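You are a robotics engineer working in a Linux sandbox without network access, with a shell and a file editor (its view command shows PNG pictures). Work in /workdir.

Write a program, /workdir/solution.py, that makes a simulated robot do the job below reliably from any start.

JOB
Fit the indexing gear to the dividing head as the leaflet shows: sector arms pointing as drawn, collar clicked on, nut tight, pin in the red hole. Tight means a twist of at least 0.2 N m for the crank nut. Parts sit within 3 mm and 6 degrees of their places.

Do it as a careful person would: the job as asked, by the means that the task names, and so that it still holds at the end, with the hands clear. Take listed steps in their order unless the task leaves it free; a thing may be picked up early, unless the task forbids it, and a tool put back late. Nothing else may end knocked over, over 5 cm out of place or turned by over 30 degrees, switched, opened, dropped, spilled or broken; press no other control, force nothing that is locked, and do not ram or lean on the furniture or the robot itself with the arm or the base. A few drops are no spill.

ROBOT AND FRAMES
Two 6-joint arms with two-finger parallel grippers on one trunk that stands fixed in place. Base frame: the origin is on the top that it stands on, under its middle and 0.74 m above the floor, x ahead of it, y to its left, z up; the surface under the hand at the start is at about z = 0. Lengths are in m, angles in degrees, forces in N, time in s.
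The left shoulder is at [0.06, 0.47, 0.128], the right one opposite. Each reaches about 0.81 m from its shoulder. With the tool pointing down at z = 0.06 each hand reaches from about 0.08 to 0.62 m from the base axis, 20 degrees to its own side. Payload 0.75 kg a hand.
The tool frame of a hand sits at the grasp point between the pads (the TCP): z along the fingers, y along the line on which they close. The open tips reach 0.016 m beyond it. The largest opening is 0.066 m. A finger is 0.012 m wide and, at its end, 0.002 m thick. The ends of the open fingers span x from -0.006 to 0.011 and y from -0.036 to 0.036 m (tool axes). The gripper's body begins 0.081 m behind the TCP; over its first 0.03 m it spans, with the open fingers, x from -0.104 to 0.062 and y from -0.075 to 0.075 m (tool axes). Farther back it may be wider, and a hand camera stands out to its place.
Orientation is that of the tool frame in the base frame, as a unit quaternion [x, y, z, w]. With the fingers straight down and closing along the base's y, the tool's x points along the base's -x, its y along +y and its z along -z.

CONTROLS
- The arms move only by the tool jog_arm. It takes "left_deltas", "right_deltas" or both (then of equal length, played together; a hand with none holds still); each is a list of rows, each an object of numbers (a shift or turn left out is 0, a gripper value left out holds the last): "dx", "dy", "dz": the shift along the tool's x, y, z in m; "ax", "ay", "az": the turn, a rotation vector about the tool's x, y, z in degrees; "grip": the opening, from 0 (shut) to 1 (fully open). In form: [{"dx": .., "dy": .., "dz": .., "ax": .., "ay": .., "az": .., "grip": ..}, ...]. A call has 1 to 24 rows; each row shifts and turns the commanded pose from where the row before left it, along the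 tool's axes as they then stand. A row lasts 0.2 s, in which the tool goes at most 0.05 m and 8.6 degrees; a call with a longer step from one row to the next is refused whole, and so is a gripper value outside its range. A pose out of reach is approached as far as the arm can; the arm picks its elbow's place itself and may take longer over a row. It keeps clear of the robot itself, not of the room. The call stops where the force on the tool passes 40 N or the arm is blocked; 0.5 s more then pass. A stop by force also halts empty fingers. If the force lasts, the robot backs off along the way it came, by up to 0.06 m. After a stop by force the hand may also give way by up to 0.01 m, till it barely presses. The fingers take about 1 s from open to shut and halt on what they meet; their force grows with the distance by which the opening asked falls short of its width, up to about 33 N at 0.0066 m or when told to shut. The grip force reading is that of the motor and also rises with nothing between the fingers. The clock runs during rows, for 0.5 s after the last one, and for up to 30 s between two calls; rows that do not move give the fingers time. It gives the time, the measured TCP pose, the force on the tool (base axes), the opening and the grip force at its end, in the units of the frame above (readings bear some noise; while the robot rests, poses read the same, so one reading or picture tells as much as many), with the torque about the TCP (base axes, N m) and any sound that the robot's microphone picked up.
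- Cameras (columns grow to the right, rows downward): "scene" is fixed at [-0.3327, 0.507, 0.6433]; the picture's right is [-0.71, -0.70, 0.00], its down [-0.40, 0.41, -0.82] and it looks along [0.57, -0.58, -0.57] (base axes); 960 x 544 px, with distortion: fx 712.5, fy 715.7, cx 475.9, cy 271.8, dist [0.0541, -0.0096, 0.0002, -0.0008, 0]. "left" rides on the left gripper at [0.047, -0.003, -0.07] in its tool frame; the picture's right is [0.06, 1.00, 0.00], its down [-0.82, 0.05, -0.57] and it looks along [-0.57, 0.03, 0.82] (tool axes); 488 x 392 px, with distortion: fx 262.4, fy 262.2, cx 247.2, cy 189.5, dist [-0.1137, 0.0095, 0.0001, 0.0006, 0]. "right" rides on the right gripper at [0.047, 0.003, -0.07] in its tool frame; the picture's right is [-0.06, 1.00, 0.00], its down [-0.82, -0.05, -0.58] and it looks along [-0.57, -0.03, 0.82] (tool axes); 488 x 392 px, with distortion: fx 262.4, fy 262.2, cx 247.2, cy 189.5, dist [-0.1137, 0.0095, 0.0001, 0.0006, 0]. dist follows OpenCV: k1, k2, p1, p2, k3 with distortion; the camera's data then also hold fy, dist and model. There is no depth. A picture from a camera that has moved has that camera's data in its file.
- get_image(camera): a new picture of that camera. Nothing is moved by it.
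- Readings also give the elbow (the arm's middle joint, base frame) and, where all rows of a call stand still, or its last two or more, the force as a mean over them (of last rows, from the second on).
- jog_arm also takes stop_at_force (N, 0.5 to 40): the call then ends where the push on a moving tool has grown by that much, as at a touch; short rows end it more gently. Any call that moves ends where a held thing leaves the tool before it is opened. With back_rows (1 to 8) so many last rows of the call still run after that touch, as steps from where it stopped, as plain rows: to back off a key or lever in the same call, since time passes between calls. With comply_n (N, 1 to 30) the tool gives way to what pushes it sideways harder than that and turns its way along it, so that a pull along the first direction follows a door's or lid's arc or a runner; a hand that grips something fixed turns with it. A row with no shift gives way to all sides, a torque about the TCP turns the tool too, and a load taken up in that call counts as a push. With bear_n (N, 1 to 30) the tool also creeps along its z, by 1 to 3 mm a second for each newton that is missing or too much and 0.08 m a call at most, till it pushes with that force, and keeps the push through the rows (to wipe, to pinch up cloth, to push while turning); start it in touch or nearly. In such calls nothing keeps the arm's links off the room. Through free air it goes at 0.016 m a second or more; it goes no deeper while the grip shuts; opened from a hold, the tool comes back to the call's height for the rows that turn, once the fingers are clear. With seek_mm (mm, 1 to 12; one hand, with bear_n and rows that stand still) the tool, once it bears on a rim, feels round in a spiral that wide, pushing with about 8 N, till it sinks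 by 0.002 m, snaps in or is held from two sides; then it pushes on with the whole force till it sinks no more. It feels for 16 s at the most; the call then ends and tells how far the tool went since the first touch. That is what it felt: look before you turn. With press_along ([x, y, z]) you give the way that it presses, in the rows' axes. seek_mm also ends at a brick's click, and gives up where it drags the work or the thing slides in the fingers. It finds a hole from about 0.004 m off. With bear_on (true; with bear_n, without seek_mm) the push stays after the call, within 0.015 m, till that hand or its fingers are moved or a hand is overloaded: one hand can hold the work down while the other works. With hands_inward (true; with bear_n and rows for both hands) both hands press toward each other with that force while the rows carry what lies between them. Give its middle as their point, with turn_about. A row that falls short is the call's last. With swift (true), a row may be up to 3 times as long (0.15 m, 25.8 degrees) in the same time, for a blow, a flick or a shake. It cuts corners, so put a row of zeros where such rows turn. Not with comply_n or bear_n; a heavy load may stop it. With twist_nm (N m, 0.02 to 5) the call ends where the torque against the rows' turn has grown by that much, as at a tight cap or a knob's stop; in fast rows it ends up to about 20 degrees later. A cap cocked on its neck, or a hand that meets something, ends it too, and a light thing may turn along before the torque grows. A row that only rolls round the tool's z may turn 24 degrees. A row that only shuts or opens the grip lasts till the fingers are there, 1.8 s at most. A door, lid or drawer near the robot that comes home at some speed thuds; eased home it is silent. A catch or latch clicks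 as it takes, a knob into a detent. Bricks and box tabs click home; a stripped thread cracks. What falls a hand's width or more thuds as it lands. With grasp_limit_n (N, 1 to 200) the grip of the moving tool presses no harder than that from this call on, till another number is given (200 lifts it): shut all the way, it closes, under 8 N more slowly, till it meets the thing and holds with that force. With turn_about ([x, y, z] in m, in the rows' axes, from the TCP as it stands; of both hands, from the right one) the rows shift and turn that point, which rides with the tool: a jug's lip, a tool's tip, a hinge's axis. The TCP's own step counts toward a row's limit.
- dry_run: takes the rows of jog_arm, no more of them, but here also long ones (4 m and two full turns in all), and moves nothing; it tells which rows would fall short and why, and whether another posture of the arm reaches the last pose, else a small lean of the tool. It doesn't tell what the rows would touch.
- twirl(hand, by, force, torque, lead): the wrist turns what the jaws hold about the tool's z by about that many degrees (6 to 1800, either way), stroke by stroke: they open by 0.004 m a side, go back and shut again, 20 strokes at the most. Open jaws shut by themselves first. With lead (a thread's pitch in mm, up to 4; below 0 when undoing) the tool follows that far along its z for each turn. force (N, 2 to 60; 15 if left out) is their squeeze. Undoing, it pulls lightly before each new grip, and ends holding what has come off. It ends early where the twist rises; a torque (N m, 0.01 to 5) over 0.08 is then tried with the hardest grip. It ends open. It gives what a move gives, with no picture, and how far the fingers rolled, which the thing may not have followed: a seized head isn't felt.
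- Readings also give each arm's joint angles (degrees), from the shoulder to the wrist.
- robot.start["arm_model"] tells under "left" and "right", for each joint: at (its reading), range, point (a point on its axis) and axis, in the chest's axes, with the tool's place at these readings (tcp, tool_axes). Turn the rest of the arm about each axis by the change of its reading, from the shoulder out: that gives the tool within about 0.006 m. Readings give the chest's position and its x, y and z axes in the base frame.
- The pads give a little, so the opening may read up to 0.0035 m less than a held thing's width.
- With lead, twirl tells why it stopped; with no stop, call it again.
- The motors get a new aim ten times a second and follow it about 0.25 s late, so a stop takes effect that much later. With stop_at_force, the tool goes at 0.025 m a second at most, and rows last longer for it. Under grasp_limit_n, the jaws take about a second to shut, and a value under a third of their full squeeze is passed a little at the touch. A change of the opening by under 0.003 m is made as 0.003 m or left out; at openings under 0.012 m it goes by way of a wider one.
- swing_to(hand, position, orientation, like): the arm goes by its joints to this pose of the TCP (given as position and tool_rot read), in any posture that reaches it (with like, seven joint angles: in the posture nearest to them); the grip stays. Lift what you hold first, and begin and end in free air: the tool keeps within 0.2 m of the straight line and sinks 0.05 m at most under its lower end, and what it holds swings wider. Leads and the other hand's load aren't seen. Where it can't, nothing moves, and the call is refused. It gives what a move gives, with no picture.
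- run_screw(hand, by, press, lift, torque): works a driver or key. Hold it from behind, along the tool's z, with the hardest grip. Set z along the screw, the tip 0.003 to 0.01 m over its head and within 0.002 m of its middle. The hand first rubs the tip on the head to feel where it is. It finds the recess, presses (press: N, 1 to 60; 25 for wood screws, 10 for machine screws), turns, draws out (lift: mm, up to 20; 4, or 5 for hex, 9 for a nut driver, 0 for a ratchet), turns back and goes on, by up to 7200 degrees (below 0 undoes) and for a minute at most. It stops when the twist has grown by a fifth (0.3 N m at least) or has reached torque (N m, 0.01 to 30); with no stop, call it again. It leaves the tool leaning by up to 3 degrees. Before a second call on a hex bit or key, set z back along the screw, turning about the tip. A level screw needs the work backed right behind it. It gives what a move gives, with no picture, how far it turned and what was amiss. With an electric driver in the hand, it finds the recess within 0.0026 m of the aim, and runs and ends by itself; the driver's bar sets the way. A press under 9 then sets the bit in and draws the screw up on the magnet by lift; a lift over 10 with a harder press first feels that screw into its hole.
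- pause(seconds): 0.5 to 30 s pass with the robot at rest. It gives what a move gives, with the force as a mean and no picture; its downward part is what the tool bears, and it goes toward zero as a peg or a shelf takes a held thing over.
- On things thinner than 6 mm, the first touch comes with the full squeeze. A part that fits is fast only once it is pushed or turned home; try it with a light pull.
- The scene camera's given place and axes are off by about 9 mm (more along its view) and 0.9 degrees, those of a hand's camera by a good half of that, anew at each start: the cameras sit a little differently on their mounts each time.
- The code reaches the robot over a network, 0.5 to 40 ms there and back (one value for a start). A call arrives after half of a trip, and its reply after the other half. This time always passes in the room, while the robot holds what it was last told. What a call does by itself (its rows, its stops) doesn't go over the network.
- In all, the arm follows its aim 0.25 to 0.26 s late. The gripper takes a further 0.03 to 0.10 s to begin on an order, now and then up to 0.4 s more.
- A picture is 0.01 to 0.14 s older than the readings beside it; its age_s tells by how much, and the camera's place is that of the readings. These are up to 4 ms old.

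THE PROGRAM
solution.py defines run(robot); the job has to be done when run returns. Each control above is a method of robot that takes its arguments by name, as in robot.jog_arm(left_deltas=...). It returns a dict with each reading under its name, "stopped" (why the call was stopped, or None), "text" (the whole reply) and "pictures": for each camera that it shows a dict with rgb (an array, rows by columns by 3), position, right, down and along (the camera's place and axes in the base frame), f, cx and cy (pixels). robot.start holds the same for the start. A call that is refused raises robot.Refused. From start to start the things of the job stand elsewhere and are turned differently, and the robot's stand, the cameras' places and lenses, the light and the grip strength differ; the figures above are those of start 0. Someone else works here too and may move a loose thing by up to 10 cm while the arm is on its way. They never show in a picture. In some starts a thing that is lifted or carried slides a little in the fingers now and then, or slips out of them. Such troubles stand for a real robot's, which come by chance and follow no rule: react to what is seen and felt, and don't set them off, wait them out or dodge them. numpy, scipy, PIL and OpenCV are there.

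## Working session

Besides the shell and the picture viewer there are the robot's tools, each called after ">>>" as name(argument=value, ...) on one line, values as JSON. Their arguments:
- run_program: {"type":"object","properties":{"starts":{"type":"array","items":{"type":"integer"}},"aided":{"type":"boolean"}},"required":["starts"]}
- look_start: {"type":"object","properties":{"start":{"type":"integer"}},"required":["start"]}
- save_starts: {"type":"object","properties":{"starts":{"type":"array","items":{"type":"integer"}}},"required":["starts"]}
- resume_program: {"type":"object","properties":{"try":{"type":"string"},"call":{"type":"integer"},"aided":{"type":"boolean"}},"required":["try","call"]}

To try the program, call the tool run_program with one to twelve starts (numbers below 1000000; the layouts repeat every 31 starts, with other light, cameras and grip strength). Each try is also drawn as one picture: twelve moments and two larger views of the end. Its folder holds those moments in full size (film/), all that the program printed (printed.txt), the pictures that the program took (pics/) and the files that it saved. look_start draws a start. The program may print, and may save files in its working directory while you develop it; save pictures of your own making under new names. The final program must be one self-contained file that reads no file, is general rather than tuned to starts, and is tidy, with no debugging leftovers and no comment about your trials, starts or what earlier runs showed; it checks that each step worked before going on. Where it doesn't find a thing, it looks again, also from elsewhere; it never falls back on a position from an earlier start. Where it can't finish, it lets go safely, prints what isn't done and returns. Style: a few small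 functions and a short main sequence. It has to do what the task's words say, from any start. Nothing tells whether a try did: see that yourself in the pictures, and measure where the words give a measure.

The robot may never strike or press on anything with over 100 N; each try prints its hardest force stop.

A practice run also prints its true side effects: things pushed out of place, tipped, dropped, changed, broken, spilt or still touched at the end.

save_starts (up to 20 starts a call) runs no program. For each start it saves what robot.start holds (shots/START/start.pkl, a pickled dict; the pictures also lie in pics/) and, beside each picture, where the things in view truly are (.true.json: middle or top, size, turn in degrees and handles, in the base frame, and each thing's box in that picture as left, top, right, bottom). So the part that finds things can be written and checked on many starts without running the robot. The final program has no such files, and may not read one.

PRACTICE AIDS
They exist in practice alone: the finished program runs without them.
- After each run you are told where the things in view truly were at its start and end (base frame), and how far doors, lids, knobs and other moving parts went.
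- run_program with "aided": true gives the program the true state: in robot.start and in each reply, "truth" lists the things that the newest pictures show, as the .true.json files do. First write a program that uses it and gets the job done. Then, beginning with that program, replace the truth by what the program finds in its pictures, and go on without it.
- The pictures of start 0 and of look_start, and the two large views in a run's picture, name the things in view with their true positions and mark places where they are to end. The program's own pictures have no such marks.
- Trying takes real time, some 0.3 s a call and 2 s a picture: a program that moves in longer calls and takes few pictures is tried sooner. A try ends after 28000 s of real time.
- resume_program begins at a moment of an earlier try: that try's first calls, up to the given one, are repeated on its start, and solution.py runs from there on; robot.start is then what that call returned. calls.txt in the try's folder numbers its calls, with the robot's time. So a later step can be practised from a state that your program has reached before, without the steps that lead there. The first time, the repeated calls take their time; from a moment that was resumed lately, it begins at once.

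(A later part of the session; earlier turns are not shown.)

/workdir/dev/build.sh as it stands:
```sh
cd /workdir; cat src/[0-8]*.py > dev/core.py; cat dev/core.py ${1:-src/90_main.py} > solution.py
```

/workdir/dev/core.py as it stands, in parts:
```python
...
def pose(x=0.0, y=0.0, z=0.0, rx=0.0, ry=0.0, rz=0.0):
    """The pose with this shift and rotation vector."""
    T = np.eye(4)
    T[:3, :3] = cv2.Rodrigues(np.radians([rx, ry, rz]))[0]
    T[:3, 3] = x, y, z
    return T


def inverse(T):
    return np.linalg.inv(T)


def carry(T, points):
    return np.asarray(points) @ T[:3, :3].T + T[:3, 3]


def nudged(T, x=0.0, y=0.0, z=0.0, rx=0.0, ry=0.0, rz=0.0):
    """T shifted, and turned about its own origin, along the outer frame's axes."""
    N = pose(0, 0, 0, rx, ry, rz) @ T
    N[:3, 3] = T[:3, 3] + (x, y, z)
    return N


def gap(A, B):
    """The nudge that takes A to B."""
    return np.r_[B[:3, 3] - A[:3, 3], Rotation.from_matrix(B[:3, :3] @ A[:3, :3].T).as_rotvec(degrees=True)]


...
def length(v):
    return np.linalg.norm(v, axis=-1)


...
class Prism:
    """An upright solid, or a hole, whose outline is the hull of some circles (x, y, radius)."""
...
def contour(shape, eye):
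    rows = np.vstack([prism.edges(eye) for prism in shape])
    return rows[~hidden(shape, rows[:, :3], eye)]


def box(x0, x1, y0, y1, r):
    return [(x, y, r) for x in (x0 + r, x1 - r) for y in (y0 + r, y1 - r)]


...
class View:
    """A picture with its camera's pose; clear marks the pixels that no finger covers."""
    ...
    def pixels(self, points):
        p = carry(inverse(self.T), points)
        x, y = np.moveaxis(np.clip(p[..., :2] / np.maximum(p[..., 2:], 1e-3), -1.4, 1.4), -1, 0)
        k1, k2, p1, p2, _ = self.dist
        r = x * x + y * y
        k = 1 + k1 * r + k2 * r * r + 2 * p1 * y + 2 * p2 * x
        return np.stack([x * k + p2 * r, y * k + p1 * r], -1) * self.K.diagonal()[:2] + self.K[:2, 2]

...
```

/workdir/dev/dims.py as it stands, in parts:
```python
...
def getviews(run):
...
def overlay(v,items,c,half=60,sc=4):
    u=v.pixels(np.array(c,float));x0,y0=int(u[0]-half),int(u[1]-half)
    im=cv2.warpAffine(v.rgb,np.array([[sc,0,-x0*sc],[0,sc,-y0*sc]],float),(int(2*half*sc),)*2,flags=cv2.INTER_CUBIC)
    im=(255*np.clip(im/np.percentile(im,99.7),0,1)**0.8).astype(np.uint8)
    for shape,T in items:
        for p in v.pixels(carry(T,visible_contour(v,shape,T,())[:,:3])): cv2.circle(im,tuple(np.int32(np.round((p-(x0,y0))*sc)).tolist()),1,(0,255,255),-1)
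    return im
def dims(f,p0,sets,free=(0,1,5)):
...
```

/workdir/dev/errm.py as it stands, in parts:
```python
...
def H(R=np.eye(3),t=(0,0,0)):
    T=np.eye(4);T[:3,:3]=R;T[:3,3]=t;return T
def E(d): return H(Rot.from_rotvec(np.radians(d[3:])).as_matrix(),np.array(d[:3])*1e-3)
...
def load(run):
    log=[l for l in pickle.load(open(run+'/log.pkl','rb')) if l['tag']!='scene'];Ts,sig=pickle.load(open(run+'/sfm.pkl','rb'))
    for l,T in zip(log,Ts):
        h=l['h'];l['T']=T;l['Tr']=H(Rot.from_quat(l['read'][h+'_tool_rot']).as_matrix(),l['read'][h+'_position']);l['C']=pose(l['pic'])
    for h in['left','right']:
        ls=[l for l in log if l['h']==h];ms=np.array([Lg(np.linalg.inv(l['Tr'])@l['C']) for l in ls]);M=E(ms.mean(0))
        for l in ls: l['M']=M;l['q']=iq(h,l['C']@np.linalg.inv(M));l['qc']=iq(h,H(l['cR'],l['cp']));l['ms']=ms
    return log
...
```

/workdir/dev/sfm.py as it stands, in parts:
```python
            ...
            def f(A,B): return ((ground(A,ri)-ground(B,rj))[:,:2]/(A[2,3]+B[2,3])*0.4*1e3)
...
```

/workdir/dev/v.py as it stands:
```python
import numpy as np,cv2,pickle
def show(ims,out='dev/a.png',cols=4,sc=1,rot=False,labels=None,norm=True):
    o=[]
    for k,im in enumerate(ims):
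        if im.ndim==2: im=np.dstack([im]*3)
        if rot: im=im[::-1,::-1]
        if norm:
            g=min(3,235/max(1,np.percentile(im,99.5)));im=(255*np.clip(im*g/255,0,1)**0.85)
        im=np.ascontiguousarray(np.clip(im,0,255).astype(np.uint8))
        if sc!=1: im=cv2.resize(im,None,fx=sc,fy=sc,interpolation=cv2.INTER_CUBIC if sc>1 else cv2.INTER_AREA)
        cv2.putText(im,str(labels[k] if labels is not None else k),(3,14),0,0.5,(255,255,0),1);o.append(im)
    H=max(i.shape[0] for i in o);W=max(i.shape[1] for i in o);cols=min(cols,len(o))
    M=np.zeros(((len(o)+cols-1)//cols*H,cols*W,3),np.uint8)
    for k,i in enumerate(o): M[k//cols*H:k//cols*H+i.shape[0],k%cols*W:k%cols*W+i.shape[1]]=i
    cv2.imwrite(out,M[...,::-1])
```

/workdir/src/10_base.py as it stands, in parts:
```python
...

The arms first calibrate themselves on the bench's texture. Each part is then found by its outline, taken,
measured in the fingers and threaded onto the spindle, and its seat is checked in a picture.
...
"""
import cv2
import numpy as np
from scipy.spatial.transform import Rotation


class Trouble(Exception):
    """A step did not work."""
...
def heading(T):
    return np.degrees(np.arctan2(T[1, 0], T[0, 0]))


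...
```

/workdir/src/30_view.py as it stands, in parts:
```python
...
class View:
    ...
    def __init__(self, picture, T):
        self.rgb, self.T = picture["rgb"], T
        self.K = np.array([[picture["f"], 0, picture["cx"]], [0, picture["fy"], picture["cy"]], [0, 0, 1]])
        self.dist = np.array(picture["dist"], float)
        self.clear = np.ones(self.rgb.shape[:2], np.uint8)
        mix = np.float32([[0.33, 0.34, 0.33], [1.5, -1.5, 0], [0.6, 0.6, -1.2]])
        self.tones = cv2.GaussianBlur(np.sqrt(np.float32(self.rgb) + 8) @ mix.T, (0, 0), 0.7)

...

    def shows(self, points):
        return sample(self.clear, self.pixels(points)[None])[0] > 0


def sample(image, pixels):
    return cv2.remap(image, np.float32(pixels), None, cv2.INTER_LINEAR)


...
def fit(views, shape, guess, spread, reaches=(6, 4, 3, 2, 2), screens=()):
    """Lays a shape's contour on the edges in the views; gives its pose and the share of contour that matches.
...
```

View /workdir/dev/a.png

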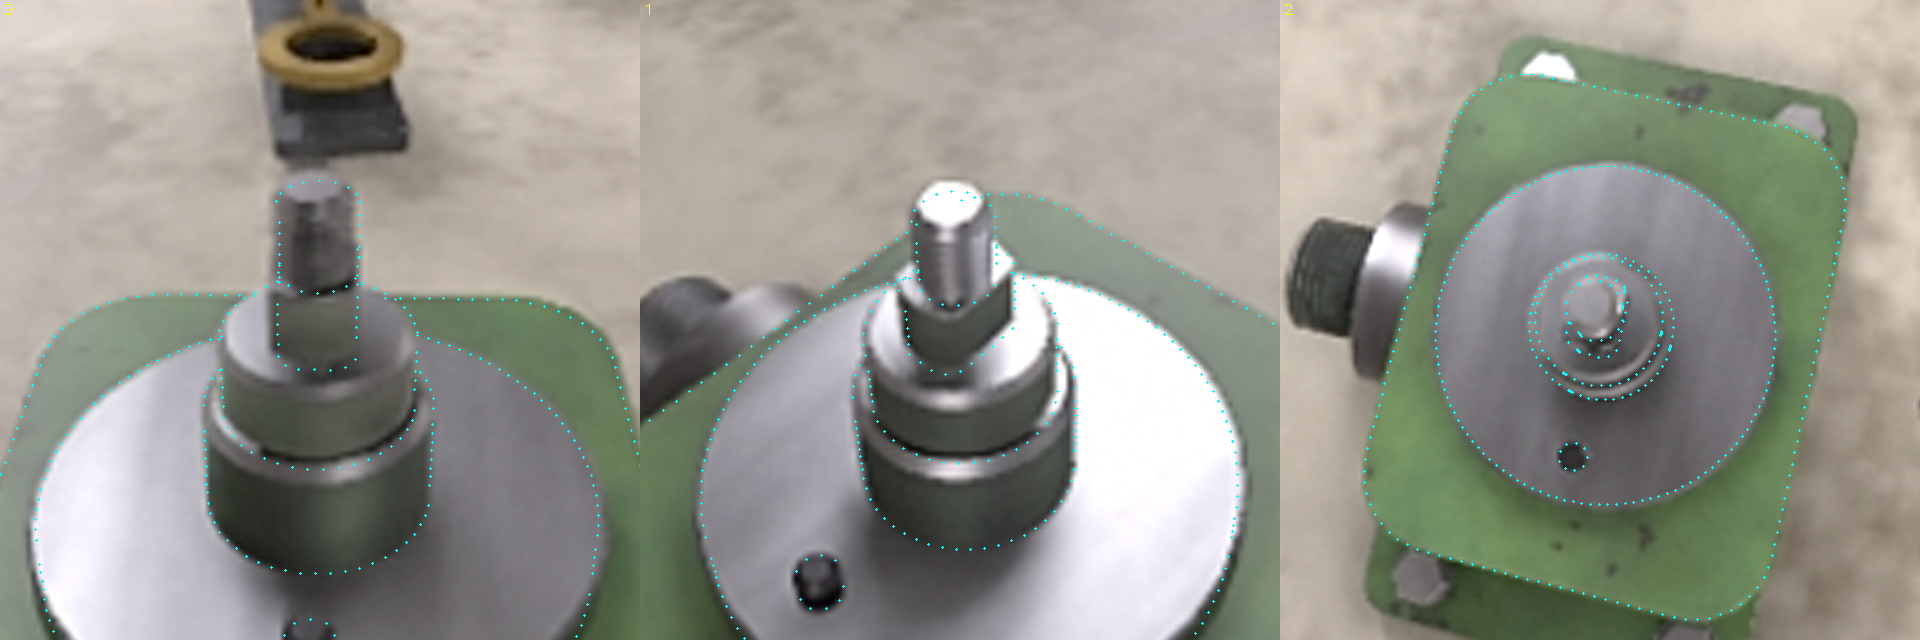

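```bash
cd /workdir
cat > dev/t.py <<'E'
from v import *
log=pickle.load(open('runs/006_start6/log.pkl','rb'))
ims=[]
for i in(0,3,42,45):
    im=log[i]['pic']['rgb'];im=(255*(im/255)**0.5).astype(np.uint8);im=cv2.resize(im,None,fx=2,fy=2,interpolation=cv2.INTER_CUBIC)
    print(log[i]['read']['left_gripper_width'],log[i]['read']['right_gripper_width'],log[i]['read']['left_finger_force'])
    ims.append(im[200:])
print([log[i]['read']['left_gripper_width'] for i in range(5)])
show(ims,cols=2,norm=False)
E
./py dev/t.py
```

```text
0.066 0.066 0.1
0.0 0.066 25.5
0.0657 0.066 0.1
0.0657 0.0 0.1
[0.066, 0.0399, 0.0201, 0.0, 0.0657]
```

View /workdir/dev/a.png

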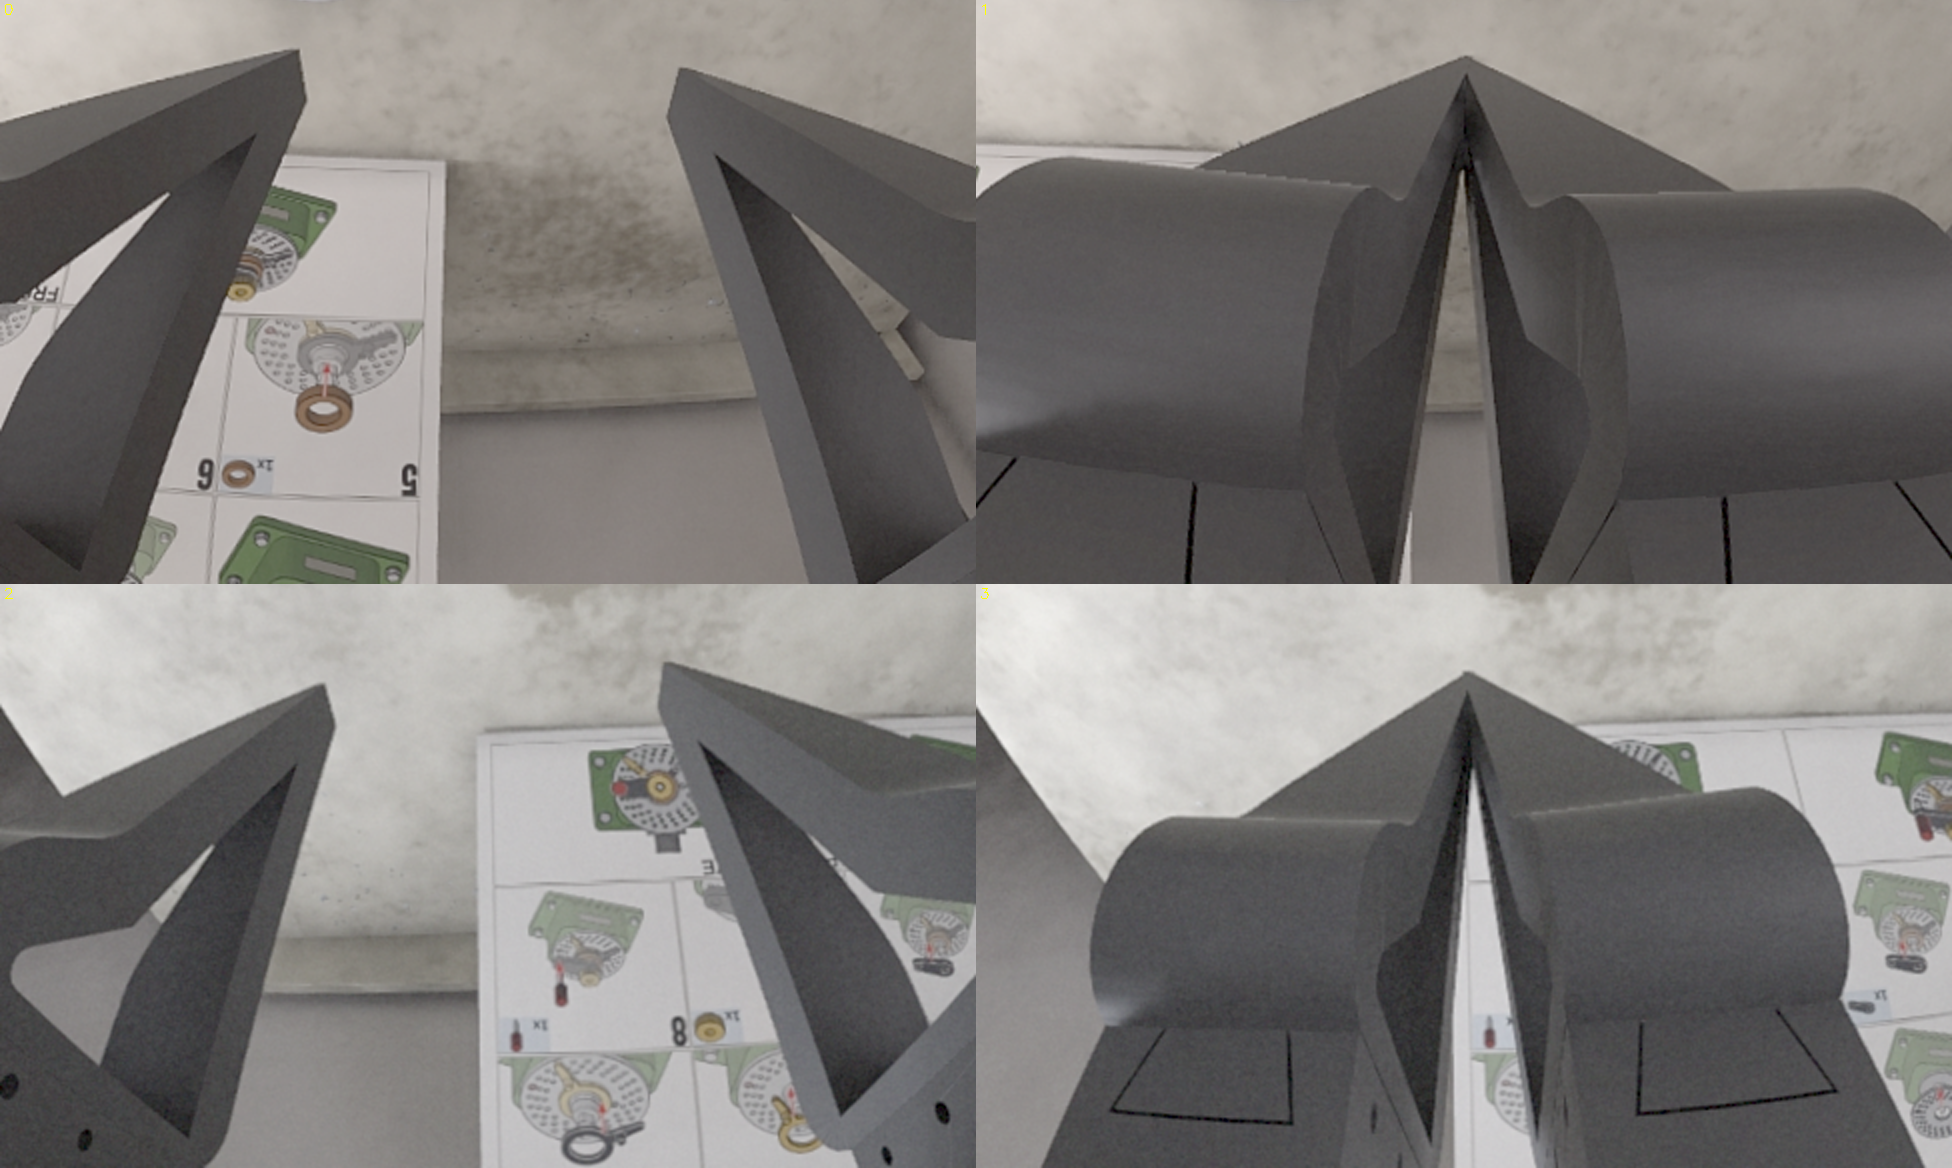

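```bash
cd /workdir && cat > dev/fing.py <<'E'
import errm,pickle
from core import *
from v import show
from scipy.optimize import least_squares
np.set_printoptions(linewidth=200,suppress=True,precision=2)
CAL={(6,'left'):[-4.24,.25,1.34,-.22,.47,-.72],(6,'right'):[4.72,.1,-6.53,-.6,-.73,1.72],(0,'left'):[5.78,.07,-2.12,.4,1.11,-1.7],(0,'right'):[-.02,-1.63,-10.87,.52,1.08,-1.05],(4,'left'):[7.55,-2.73,-7.5,-.19,.46,-.61],(4,'right'):[-3.48,-4.36,-1.1,-.08,-.3,.02]}
obs=[];Ms=[];keys=list(CAL)
for k,(s,h) in enumerate(keys):
    log=[l for l in errm.load(f'runs/006_start{s}') if l['h']==h];p=np.array(CAL[s,h])
    M=errm.H(t=p[:3]*1e-3)@log[0]['M']@errm.E([0,0,0,*p[3:6]]);M[:3,3]*=1e3;Ms.append(M)
    for l in log[:3]:
        g=cv2.GaussianBlur(cv2.resize(l['pic']['rgb'].mean(2),None,fx=4,fy=4,interpolation=cv2.INTER_CUBIC),(0,0),2);v=View(l['pic'],M);w=l['read'][h+'_gripper_width']*500
        for sg in(-1,1):
            u=np.int32(v.pixels(np.array([3,sg*w,16.]))*4);loc=g[u[1]-80:u[1]+120,u[0]-100:u[0]+100];th=(np.percentile(loc,10)+np.percentile(loc,80))/2
            cs,_=cv2.findContours((g<th).astype(np.uint8),cv2.RETR_LIST,cv2.CHAIN_APPROX_NONE);c=min([c for c in cs if len(c)>1500],key=lambda c:length(c[:,0]-u).min())[:,0]
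            i=length(c-u).argmin();c=np.roll(c,260-i,0)[:520:6]
            obs.append((k,v,w,sg,(c+0.5)/4-0.5))
def poly(p,w,sg):
    A=np.array([p[0],p[1],p[2]]);B=np.array([p[3],p[4],p[5]]);A2=A+[0,p[10],0]
    return (np.array([A2+40*np.array([p[6],p[7],-1]),A2,A,B,B+40*np.array([p[8],p[9],-1])])+[0,w,0])*[1,sg,1]
def res(x):
    r=[]
    for k,v,w,sg,c in obs:
        d=x[11+6*k:][:6];v.T=pose(rz=d[5])@nudged(Ms[k],*d[:5]);P=poly(x,w,sg)
        q=carry(inverse(v.T),P);q=q[:,:2]/q[:,2:];n=cv2.undistortPoints(c[:,None].astype(float),v.K,v.dist)[:,0]
        D=[]
        for a,b in zip(q,q[1:]):
            t=np.clip((n-a)@(b-a)/((b-a)@(b-a)),0,1);D.append(length(n-a-t[:,None]*(b-a)))
        r.append(np.min(D,0)*262)
    return np.r_[np.concatenate(r),(x[11:].reshape(-1,6)/[1,1,2,.2,.2,3]).ravel()]
x=np.r_[7,0,16,-3,0,16,0.2,0.4,-.2,.05,0.5,np.zeros(36)]
for fs in(3,0.5): s=least_squares(res,x,loss='cauchy',f_scale=fs,max_nfev=40);x=s.x
print(x[:11].round(3).tolist());print(x[11:].reshape(-1,6));print(np.median(np.abs(s.fun)))
for k,(s,h) in enumerate(keys):
    d=x[11+6*k:][:6];M=pose(rz=d[5])@nudged(Ms[k],*d[:5]);N=[l for l in errm.load(f'runs/006_start{s}') if l['h']==h][0]['M'].copy();N[:3,3]*=1e3;print(s,h,gap(N,M))
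E
./py dev/fing.py
```

```text
[8.357, 0.075, 15.989, -1.321, -0.083, 15.302, 0.195, 0.454, -0.367, 0.105, 1.454]
[[-0.14  0.01  0.19 -0.05 -0.03  1.36]
 [-0.26 -0.38  0.44 -0.14 -0.04 -1.54]
 [-0.05 -0.25  0.98  0.02  0.04  1.84]
 [-0.05 -0.23 -0.52  0.01  0.02  1.67]
 [ 0.4  -1.03 -0.15 -0.41 -0.18 -0.22]
 [ 0.2  -0.09 -0.97  0.01  0.07  0.16]]
0.17910181552937188
6 left [-4.35  1.28  1.53 -0.03 -0.25  0.5 ]
6 right [ 4.56 -1.69 -6.09 -0.5  -0.65  0.28]
0 left [ 5.78  1.52 -1.14  0.1   0.44 -0.19]
0 right [ -0.16  -0.46 -11.39  -0.31   0.51   0.19]
4 left [ 7.92 -3.97 -7.65 -0.45 -0.37 -0.99]
4 right [-3.28 -4.32 -2.07  0.25  0.01  0.35]
```

```bash
cd /workdir
cat > src/25_parts.py <<'E'
def hole_circle(count, radius, size):
    turn = np.arange(count) * 2 * np.pi / count
    return [Prism([(radius * np.cos(a), radius * np.sin(a), size)], 0, 4.8, True, True) for a in turn]


class Part:
    """A shape, the poses in which it may rest, the height of its face, and points on it of a known hue."""

    def __init__(self, name, shape, rests, face, hue, spots, is_round=False):
        self.name, self.shape, self.rests, self.face = name, shape, rests, face
        self.hue, self.spots, self.is_round = hue, np.array(spots, float), is_round


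def ring_spots(radius, z):
    return [carry(pose(rz=a), (radius, 0, z)) for a in range(0, 360, 30)]


# All frames have z along the spindle; x points to the red hole, or along the arm or the crank.
SECTOR = [Prism(18.9, 0, 3.5), Prism([(18, 0, 5), (42.6, 0, 2.8)], 0, 3.5), Prism([(27.7, 0, 3.1)], 3.5, 10.3),
          Prism(12.15, 0, 3.5, True)]
HEAD = Part("dividing head",
            [Prism(box(-46, 46, -38, 38, 14.5), 0, 49.6, rim_only=True), Prism(30, 50, 56.5), Prism(12, 56.5, 68.5),
             Prism(10, 68.5, 77.5), Prism(box(-5.7, 5.7, -4.1, 4.1, 2.5), 77.5, 85.5), Prism(4, 85.5, 94),
             Prism([(-22.5, 0, 2.3)], 56.5, 59.5)],
            [pose()], 56.5, "green", ring_spots(35, 50))
PLATE = Part("index plate",
             [Prism(46.7, 0, 4.8), Prism(12.1, 0, 4.8, True)] + hole_circle(1, -22.5, 2.3) + hole_circle(24, 40, 1.45)
             + hole_circle(20, 34.5, 1.45) + hole_circle(17, 29, 1.45),
             [pose(z=24), pose()], 4.8, "grey", ring_spots(17, 4.8))
GOLD = Part("gold sector arm", SECTOR, [pose(z=16), pose()], 3.5, "gold", ring_spots(15.5, 3.5))
BLACK = Part("black sector arm", SECTOR, [pose(z=16), pose()], 3.5, "grey", ring_spots(15.5, 3.5))
COLLAR = Part("spring collar", [Prism(16.8, 0, 7.9), Prism(10.3, 0, 7.9, True)],
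              [pose()], 8, "brown", ring_spots(13.6, 8), True)
CRANK = Part("index crank",
             [Prism([(0, 0, 12.7), (40, 0, 8.7)], 0, 7.8), Prism(box(-5.8, 5.8, -4.4, 4.4, 2), 0, 7.8, True, True),
              Prism([(40, 0, 3.8)], 0, 7.8, True, True)],
             [pose()], 8, "grey", [(x, y, 8) for x in (12, 20, 28) for y in (-5, 5)])
NUT = Part("crank nut", [Prism(12.5, 0, 13.8), Prism(3.9, 0, 13.8, True, True)],
           [pose()], 14, "gold", ring_spots(8.5, 14), True)
PIN = Part("index pin", [Prism(7.5, -12, 12), Prism(3.4, -33, -12), Prism(1.4, -41, -33)],
           [pose(z=7.5, ry=90)], 0, "red", [(0, 0, z) for z in range(-6, 7, 3)])


E
cat > src/35_find.py <<'E'
# ---------------------------------------------------------------- finding things

BENCH = (-130, 510, -480, 480)
HUES = {"grey": (-0.03, -0.08), "gold": (0.06, 0.33), "brown": (0.25, 0.26), "red": (0.55, -0.05),
        "green": (-0.19, 0.27)}


def top_view(view, area, z):
    """For a 1 mm grid over the area at height z: the pixel of each point, and how well the view shows it."""
    y, x = np.meshgrid(np.arange(area[2], area[3]), np.arange(area[0], area[1]))
    grid = np.dstack([x, y, np.full(x.shape, z)])
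    pixels, distance = view.pixels(grid), length(grid - view.T[:3, 3])
    steep = (view.T[2, 3] - z) / distance
    return pixels, np.float32(sample(view.clear, pixels) * (steep > 0.5) * (200 * steep / distance) ** 2)


def edge_map(views, area, z):
    """The edges at height z on which the views agree, with their direction as a doubled angle."""
    total, weights = 0, 0.02
    for view in views:
        pixels, weight = top_view(view, area, z)
        tones = cv2.GaussianBlur(sample(view.tones, pixels), (0, 0), 0.7)
        slope = np.gradient(tones, axis=0) + 1j * np.gradient(tones, axis=1)
        total = total + weight * (slope ** 2).sum(2) / ((np.abs(slope) ** 2).sum(2) + 0.12)
        weights = weights + weight
    return total / weights


def best_matches(edges, area, rows, turns, count=4):
    """The poses on the bench, turned by one of turns, at which a contour lies best on the edge map."""
    spectrum, best, best_turn = np.fft.fft2(edges), np.zeros(edges.shape), np.zeros(edges.shape)
    for turn in turns:
        points, ways = carry(pose(rz=turn), rows[:, :3]), carry(pose(rz=turn), rows[:, 3:])
        pattern = np.zeros_like(edges)
        pattern[tuple(np.int32(np.round(points[:, :2])).T)] = -(ways[:, 0] + 1j * ways[:, 1]) ** 2
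        score = np.fft.ifft2(spectrum * np.fft.fft2(pattern).conj()).real / np.abs(pattern).sum()
        best_turn[score > best] = turn
        best = np.maximum(best, score)
    for _ in range(count):
        i, j = np.unravel_index(best.argmax(), best.shape)
        yield pose(area[0] + i, area[2] + j, rz=best_turn[i, j]), best[i, j]
        best[max(i - 12, 0):i + 13, max(j - 12, 0):j + 13] = 0


def tints(views, points):
    """The colour at each point as two numbers, against the bench's colour; nan where no view shows it."""
    found = [np.full((len(points), 2), np.nan)]
    for view in views:
        root = np.sqrt((sample(view.rgb, view.pixels(points)[None])[0] + 3.0) / view.white)
        tint = -np.diff(root) / root.mean(1, keepdims=True)
        found.append(np.where(view.shows(points)[:, None], tint, np.nan))
    return np.ma.median(np.ma.masked_invalid(found), 0).filled(np.nan)


def has_hue(views, part, T):
    tint = tints(views, carry(T, part.spots))
    tint = tint[~np.isnan(tint[:, 0])]
    return len(tint) > 0 and min(HUES, key=lambda hue: length(np.median(tint, 0) - HUES[hue])) == part.hue


def nearest_views(views, point, count=4):
    showing = [view for view in views if view.shows(point[None])[0]]
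    return sorted(showing, key=lambda view: length(view.T[:3, 3] - point) ** 2 / view.T[2, 3])[:count]


def turned_to_red(views, T):
    """The plate's pose, turned so that its x points to the red hole."""
    turns = np.arange(0, 360, 1.5)
    redness = np.nan_to_num(tints(views, np.array([carry(T @ pose(rz=a), (40, 0, 4.8)) for a in turns]))[:, 0])
    return T @ pose(rz=turns[sum(np.roll(redness, k) for k in range(-3, 4)).argmax()])


def search(views, part, area=BENCH):
    """The pose of a part that rests somewhere in the area, or None."""
    found = []
    for rest in part.rests:
        shape = part.shape[:2] if part is PLATE else part.shape[1:2] if part is HEAD else part.shape
        rows = contour(shape, carry(inverse(rest), (0, 0, 1e4)))
        rows = np.c_[carry(rest, rows[:, :3]), rows[:, 3:] @ rest[:3, :3].T]
        turns = [0] if part.is_round or part in (HEAD, PLATE) else range(0, 360, 4)
        for T, score in best_matches(edge_map(views, area, rest[2, 3] + part.face), area, rows, turns):
            near = nearest_views(views, carry(T @ rest, (0, 0, part.face)))
            guesses = [T @ pose(rz=a) for a in range(0, 360, 15)] if part is HEAD else [T @ rest]
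            for guess in guesses:
                if has_hue(near, part, guess):
                    guess = turned_to_red(near, guess) if part is PLATE else guess
                    found.append((*fit(near, part.shape, guess, (3, 3, 0.3, 0.1, 0.1, 4), (4, 3, 2)), score))
        if DEBUG: print("  search", part.name, [(np.round([*T[:3, 3], heading(T)]).tolist(), round(float(s), 2), round(float(c), 2)) for T, s, c in sorted(found, key=lambda f: -f[1] - f[2])[:3]])
        T, share, score = max(found, key=lambda f: f[1] + f[2], default=(None, 0, 0))
        if share > 0.55 and score > 0.2:
            return T
    return None


E
python3 - <<'E'
s=open('/workdir/src/30_view.py').read()
s=s.replace('''        mix = np''','''        grey = self.rgb[..., 1]
        self.white = np.median(self.rgb[grey >= np.percentile(grey, 70)], 0) + 1
        mix = np''')
s=s.replace('''    def shows(''','''    def rays(self, pixels):
        flat = cv2.undistortPointsIter(np.float64(pixels)[:, None], self.K, self.dist, None, None, (1, 20, 0))
        return np.c_[flat[:, 0], np.ones(len(flat))]

    def shows(''')
open('/workdir/src/30_view.py','w').write(s)
s=open('/workdir/src/10_base.py').read()
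s=s.replace('''from scipy.spatial.transform import Rotation
''','''from scipy.optimize import least_squares
from scipy.spatial.transform import Rotation

DEBUG = True
''')
open('/workdir/src/10_base.py','w').write(s)
E
cat > src/40_model.py <<'E'
# ---------------------------------------------------------------- the arms' true geometry

UPPER_ARM, FOREARM, HAND = (59.5, 0, 300), 300, 199.7
TIP = np.array([3.5, 0, 15.7])
FINGER = np.array([(16.2, 19.7, -24), (8.36, 1.53, 16), (8.36, 0.07, 16), (-1.32, -0.08, 15.3), (-16, 4.1, -24.7)])


class Fingers:
    """The contour that the hand's camera sees of its fingers at an opening, from the middle of their tips."""
    hole = rim_only = True

    def __init__(self, width):
        self.lines = [(FINGER + (0, width / 2, 0)) * (1, side, 1) - TIP for side in (-1, 1)]

    def edges(self, eye):
        return np.array([np.r_[a + (b - a) * t, (b - a) / length(b - a)] for line in self.lines
                         for a, b, end in ((line[1], line[0], 0.5), (line[2], line[3], 0.9), (line[3], line[4], 0.5))
                         for t in np.linspace(0.1, end, 14)])

    def uncovered(self, view):
        """Marks the pixels that the fingers leave clear; the view's pose is given from the tips' middle."""
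        clear = np.ones_like(view.clear)
        for line in self.lines:
            corners = view.pixels(line)
            corners[[0, -1]] += 4 * (corners[[0, -1]] - corners[[1, -2]])
            cv2.fillPoly(clear, [np.int32(corners)], 0)
        return cv2.erode(clear, np.ones((9, 9)), borderValue=0)


class Linkage:
    """An arm's kinematics, with the errors of its joint readings and of its camera's mount."""

    def __init__(self, shoulder, mount):
        self.shoulder, self.mount = shoulder, mount
        self.errors = np.zeros(15)

    def forward(self, q):
        return (pose(*self.shoulder, rz=q[0]) @ pose(ry=q[1]) @ pose(*UPPER_ARM, ry=q[2]) @ pose(z=FOREARM, rz=q[3])
                @ pose(ry=q[4]) @ pose(z=HAND, rz=q[5]))

    def backward(self, T):
        wrist, upper = carry(T, (0, 0, -HAND)) - self.shoulder, length(UPPER_ARM)
        bend = np.arccos(np.clip((wrist @ wrist - upper ** 2 - FOREARM ** 2) / (2 * upper * FOREARM), -1, 1))
        kink = np.arctan2(UPPER_ARM[0], UPPER_ARM[2])
        lift = np.arctan2(length(wrist[:2]), wrist[2]) - np.angle(upper + FOREARM * np.exp(1j * bend))
        q = np.degrees([np.arctan2(wrist[1], wrist[0]), lift - kink, bend + kink])
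        R = (pose(rz=q[0]) @ pose(ry=q[1] + q[2]))[:3, :3].T @ T[:3, :3]
        return np.r_[q, np.degrees(np.arctan2([R[1, 2], length(R[:2, 2]), R[2, 1]], [R[0, 2], R[2, 2], -R[2, 0]]))]

    def joint_error(self, q):
        return self.errors[:6] + np.r_[self.errors[6:9] * (q[:3] - (-0.15 * self.shoulder[1], 0, 95)) / 57, 0, 0, 0]

    def tips(self, q):
        """The true pose of the fingertips' middle at these joint readings."""
        return self.forward(q + self.joint_error(q)) @ pose(*TIP)

    def readings(self, T):
        q = self.backward(T @ pose(*-TIP))
        return q - self.joint_error(q)

    def camera(self, q):
        return self.tips(q) @ pose(*self.errors[9:]) @ self.mount


def bench_marks(view):
    """Features of the bench's mottle: their places on the bench, their rays and their descriptors."""
    pixels, weight = top_view(view, BENCH, 0)
    colour = cv2.GaussianBlur(np.float32(sample(view.rgb, pixels) / view.white), (0, 0), 1)
    grey = colour.mean(2) + 0.02
    bare = cv2.erode(np.float32((weight > 0) & (grey > 0.5) & (np.ptp(colour, axis=2) < 0.3 * grey)), np.ones((7, 7)))
    mottle = np.log(grey) - cv2.GaussianBlur(np.log(grey) * bare, (0, 0), 5) / (cv2.GaussianBlur(bare, (0, 0), 5) + 1e-6)
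    marks, descriptors = cv2.SIFT_create(2000, contrastThreshold=0.02).detectAndCompute(
        np.uint8(np.clip(128 + 1500 * mottle * bare, 0, 255)), np.uint8(cv2.erode(bare, np.ones((7, 7)))))
    if len(marks) < 10:
        return None
    places = np.array([mark.pt for mark in marks])
    return places, view.rays(sample(np.float32(pixels), places[None])[0]), descriptors


def shared_marks(views):
    """Rows of two views' numbers and their two rays to the same spot on the bench."""
    marks, rows = [(i, found) for i, view in enumerate(views) if (found := bench_marks(view))], []
    for (i, first), (j, second) in combinations(marks, 2):
        pairs = np.array([(m.queryIdx, m.trainIdx) for m, rival in cv2.BFMatcher().knnMatch(first[2], second[2], 2)
                          if m.distance < 0.8 * rival.distance
                          and length(first[0][m.queryIdx] - second[0][m.trainIdx]) < 70])
        if len(pairs) >= 15:
            agree = cv2.findHomography(first[0][pairs[:, 0]], second[0][pairs[:, 1]], cv2.RANSAC, 1.5)[1].ravel() > 0
            rows += [np.r_[i, j, first[1][a], second[1][b]] for a, b in pairs[agree] if agree.sum() >= 12]
    return np.array(rows)


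def calibrate(views):
    """Finds the arms' errors for which all views agree on a level bench, and corrects the views' poses."""
    linkages, rows = list(dict.fromkeys(view.linkage for view in views)), shared_marks(views)
    if len(rows) < 200:
        raise Trouble("too little of the bench was seen to calibrate the arms")
    expected = np.tile([1.5, 0.7, 0.8, 4, 2, 3, 0.1, 0.5, 0.5, 0.5, 0.3, 0.5, 0.3, 0.5, 0.1], len(linkages))

    def misfit(errors, scale):
        for linkage, own in zip(linkages, np.split(errors * expected, len(linkages))):
            linkage.errors = own
        T = np.array([view.linkage.camera(view.q) for view in views])[np.int32(rows[:, :2])]
        rays = np.einsum("nkij,nkj->nki", T[..., :3, :3], rows[:, 2:].reshape(-1, 2, 3))
        spots = T[..., :2, 3] - rays[..., :2] * (T[..., 2, 3] / rays[..., 2])[..., None]
        off = (spots[:, 0] - spots[:, 1]) * 400 / T[..., 2, 3].sum(1, keepdims=True)
        return np.r_[0.5 * (off / np.hypot(1, length(off) / scale)[:, None]).ravel(), errors]

    errors = np.zeros(len(expected))
    for scale in (20, 4, 1):
        errors = least_squares(misfit, errors, args=(scale,), method="lm", ftol=1e-4).x
    if DEBUG: print("calibrate", len(rows), np.median(np.abs(misfit(errors, 100))) * 2, np.round(errors * expected, 2).tolist())
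    misfit(errors, 1)
    for view in views:
        view.T = view.linkage.camera(view.q)


def find_mount(mount, shots):
    """The camera's true pose from the fingertips, from (picture, opening) pairs that show the fingers."""
    views = [(View(picture, mount), Fingers(width)) for picture, width in shots]
    shifts = np.mgrid[-16:17, -12:13, -20:21].reshape(3, -1).T
    contrast = 0
    for view, fingers in views:
        rows = fingers.edges(None)[::2]
        for inward in (-1, 1):
            points = rows[:, :3] + inward * 0.7 * np.sign(rows[:, 1:2] * (np.abs(rows[:, 4:5]) - 0.25)) * (0, -1, 0)
            pixels = view.pixels(points + shifts[:, None]).reshape(33, -1, 2)
            contrast = contrast - inward * sample(view.tones[..., 0], pixels).reshape(len(shifts), -1).sum(1)
    T = pose(*shifts[contrast.argmax()])
    T, share = fit([view for view, _ in views], [views[0][1]], T, (3, 3, 3, 0.15, 0.1, 0.5), (4, 3, 2, 2))
    if DEBUG: print("mount", np.round(gap(pose(), T), 2), round(share, 2))
    return inverse(T) @ mount


E
sed -i 's/^import cv2$/from itertools import combinations, product\n\nimport cv2/' src/10_base.py
cat src/[0-8]*.py > dev/core.py
cat > dev/t.py <<'E'
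import geo,time,sys
from core import *
np.set_printoptions(linewidth=200,suppress=True,precision=2)
for run in geo.GA:
    log=geo.views(run);V=[];al=[];t=time.time()
    for h,sg in(('left',1),('right',-1)):
        ls=[l for l in log if l['h']==h and l['tag']!='grip'];M=ls[0]['M'].copy();M[:3,3]*=1e3;use=ls[1::4]
        L=Linkage(np.array([60,470*sg,128]),find_mount(pose(*-TIP)@M,[(l['pic'],l['read'][h+'_gripper_width']*1e3) for l in use]))
        for l in use:
            v=View(l['pic'],L.mount);v.clear=Fingers(66).uncovered(v);v.linkage=L;v.q=l['q'];v.T=L.camera(v.q);V.append(v)
        al+=[(L,l) for l in ls]
    calibrate(V);print(time.time()-t)
    for L in dict.fromkeys(v.linkage for v in V):
        e=[]
        for K,l in al:
            T=l['T'].copy();T[:3,3]*=1e3
            if K is L: e.append(gap(L.camera(l['q']),T))
        print(np.mean(e,0),np.std(e,0))
    if run[-1]=='6':
      for p in(HEAD,PLATE,GOLD,BLACK,COLLAR,CRANK,NUT,PIN):
        t=time.time();search(V,p);print(round(time.time()-t,1))
E
./py dev/t.py
```

```text
Traceback (most recent call last):
  File "/workdir/dev/t.py", line 8, in <module>
    L=Linkage(np.array([60,470*sg,128]),find_mount(pose(*-TIP)@M,[(l['pic'],l['read'][h+'_gripper_width']*1e3) for l in use]))
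                                        ~~~~~~~~~~^^^^^^^^^^^^^^^^^^^^^^^^^^^^^^^^^^^^^^^^^^^^^^^^^^^^^^^^^^^^^^^^^^^^^^^^^^^
  File "/workdir/dev/core.py", line 476, in find_mount
    contrast = contrast - inward * sample(view.tones[..., 0], pixels).reshape(len(shifts), -1).sum(1)
                                   ~~~~~~^^^^^^^^^^^^^^^^^^^^^^^^^^^^
  File "/workdir/dev/core.py", line 200, in sample
    return cv2.remap(image, np.float32(pixels), None, cv2.INTER_LINEAR)
           ~~~~~~~~~^^^^^^^^^^^^^^^^^^^^^^^^^^^^^^^^^^^^^^^^^^^^^^^^^^^
cv2.error: OpenCV(4.12.0) /io/opencv/modules/imgproc/src/imgwarp.cpp:1713: error: (-215:Assertion failed) dst.cols < SHRT_MAX && dst.rows < SHRT_MAX && src.cols < SHRT_MAX && src.rows < SHRT_MAX in function 'remap'
```

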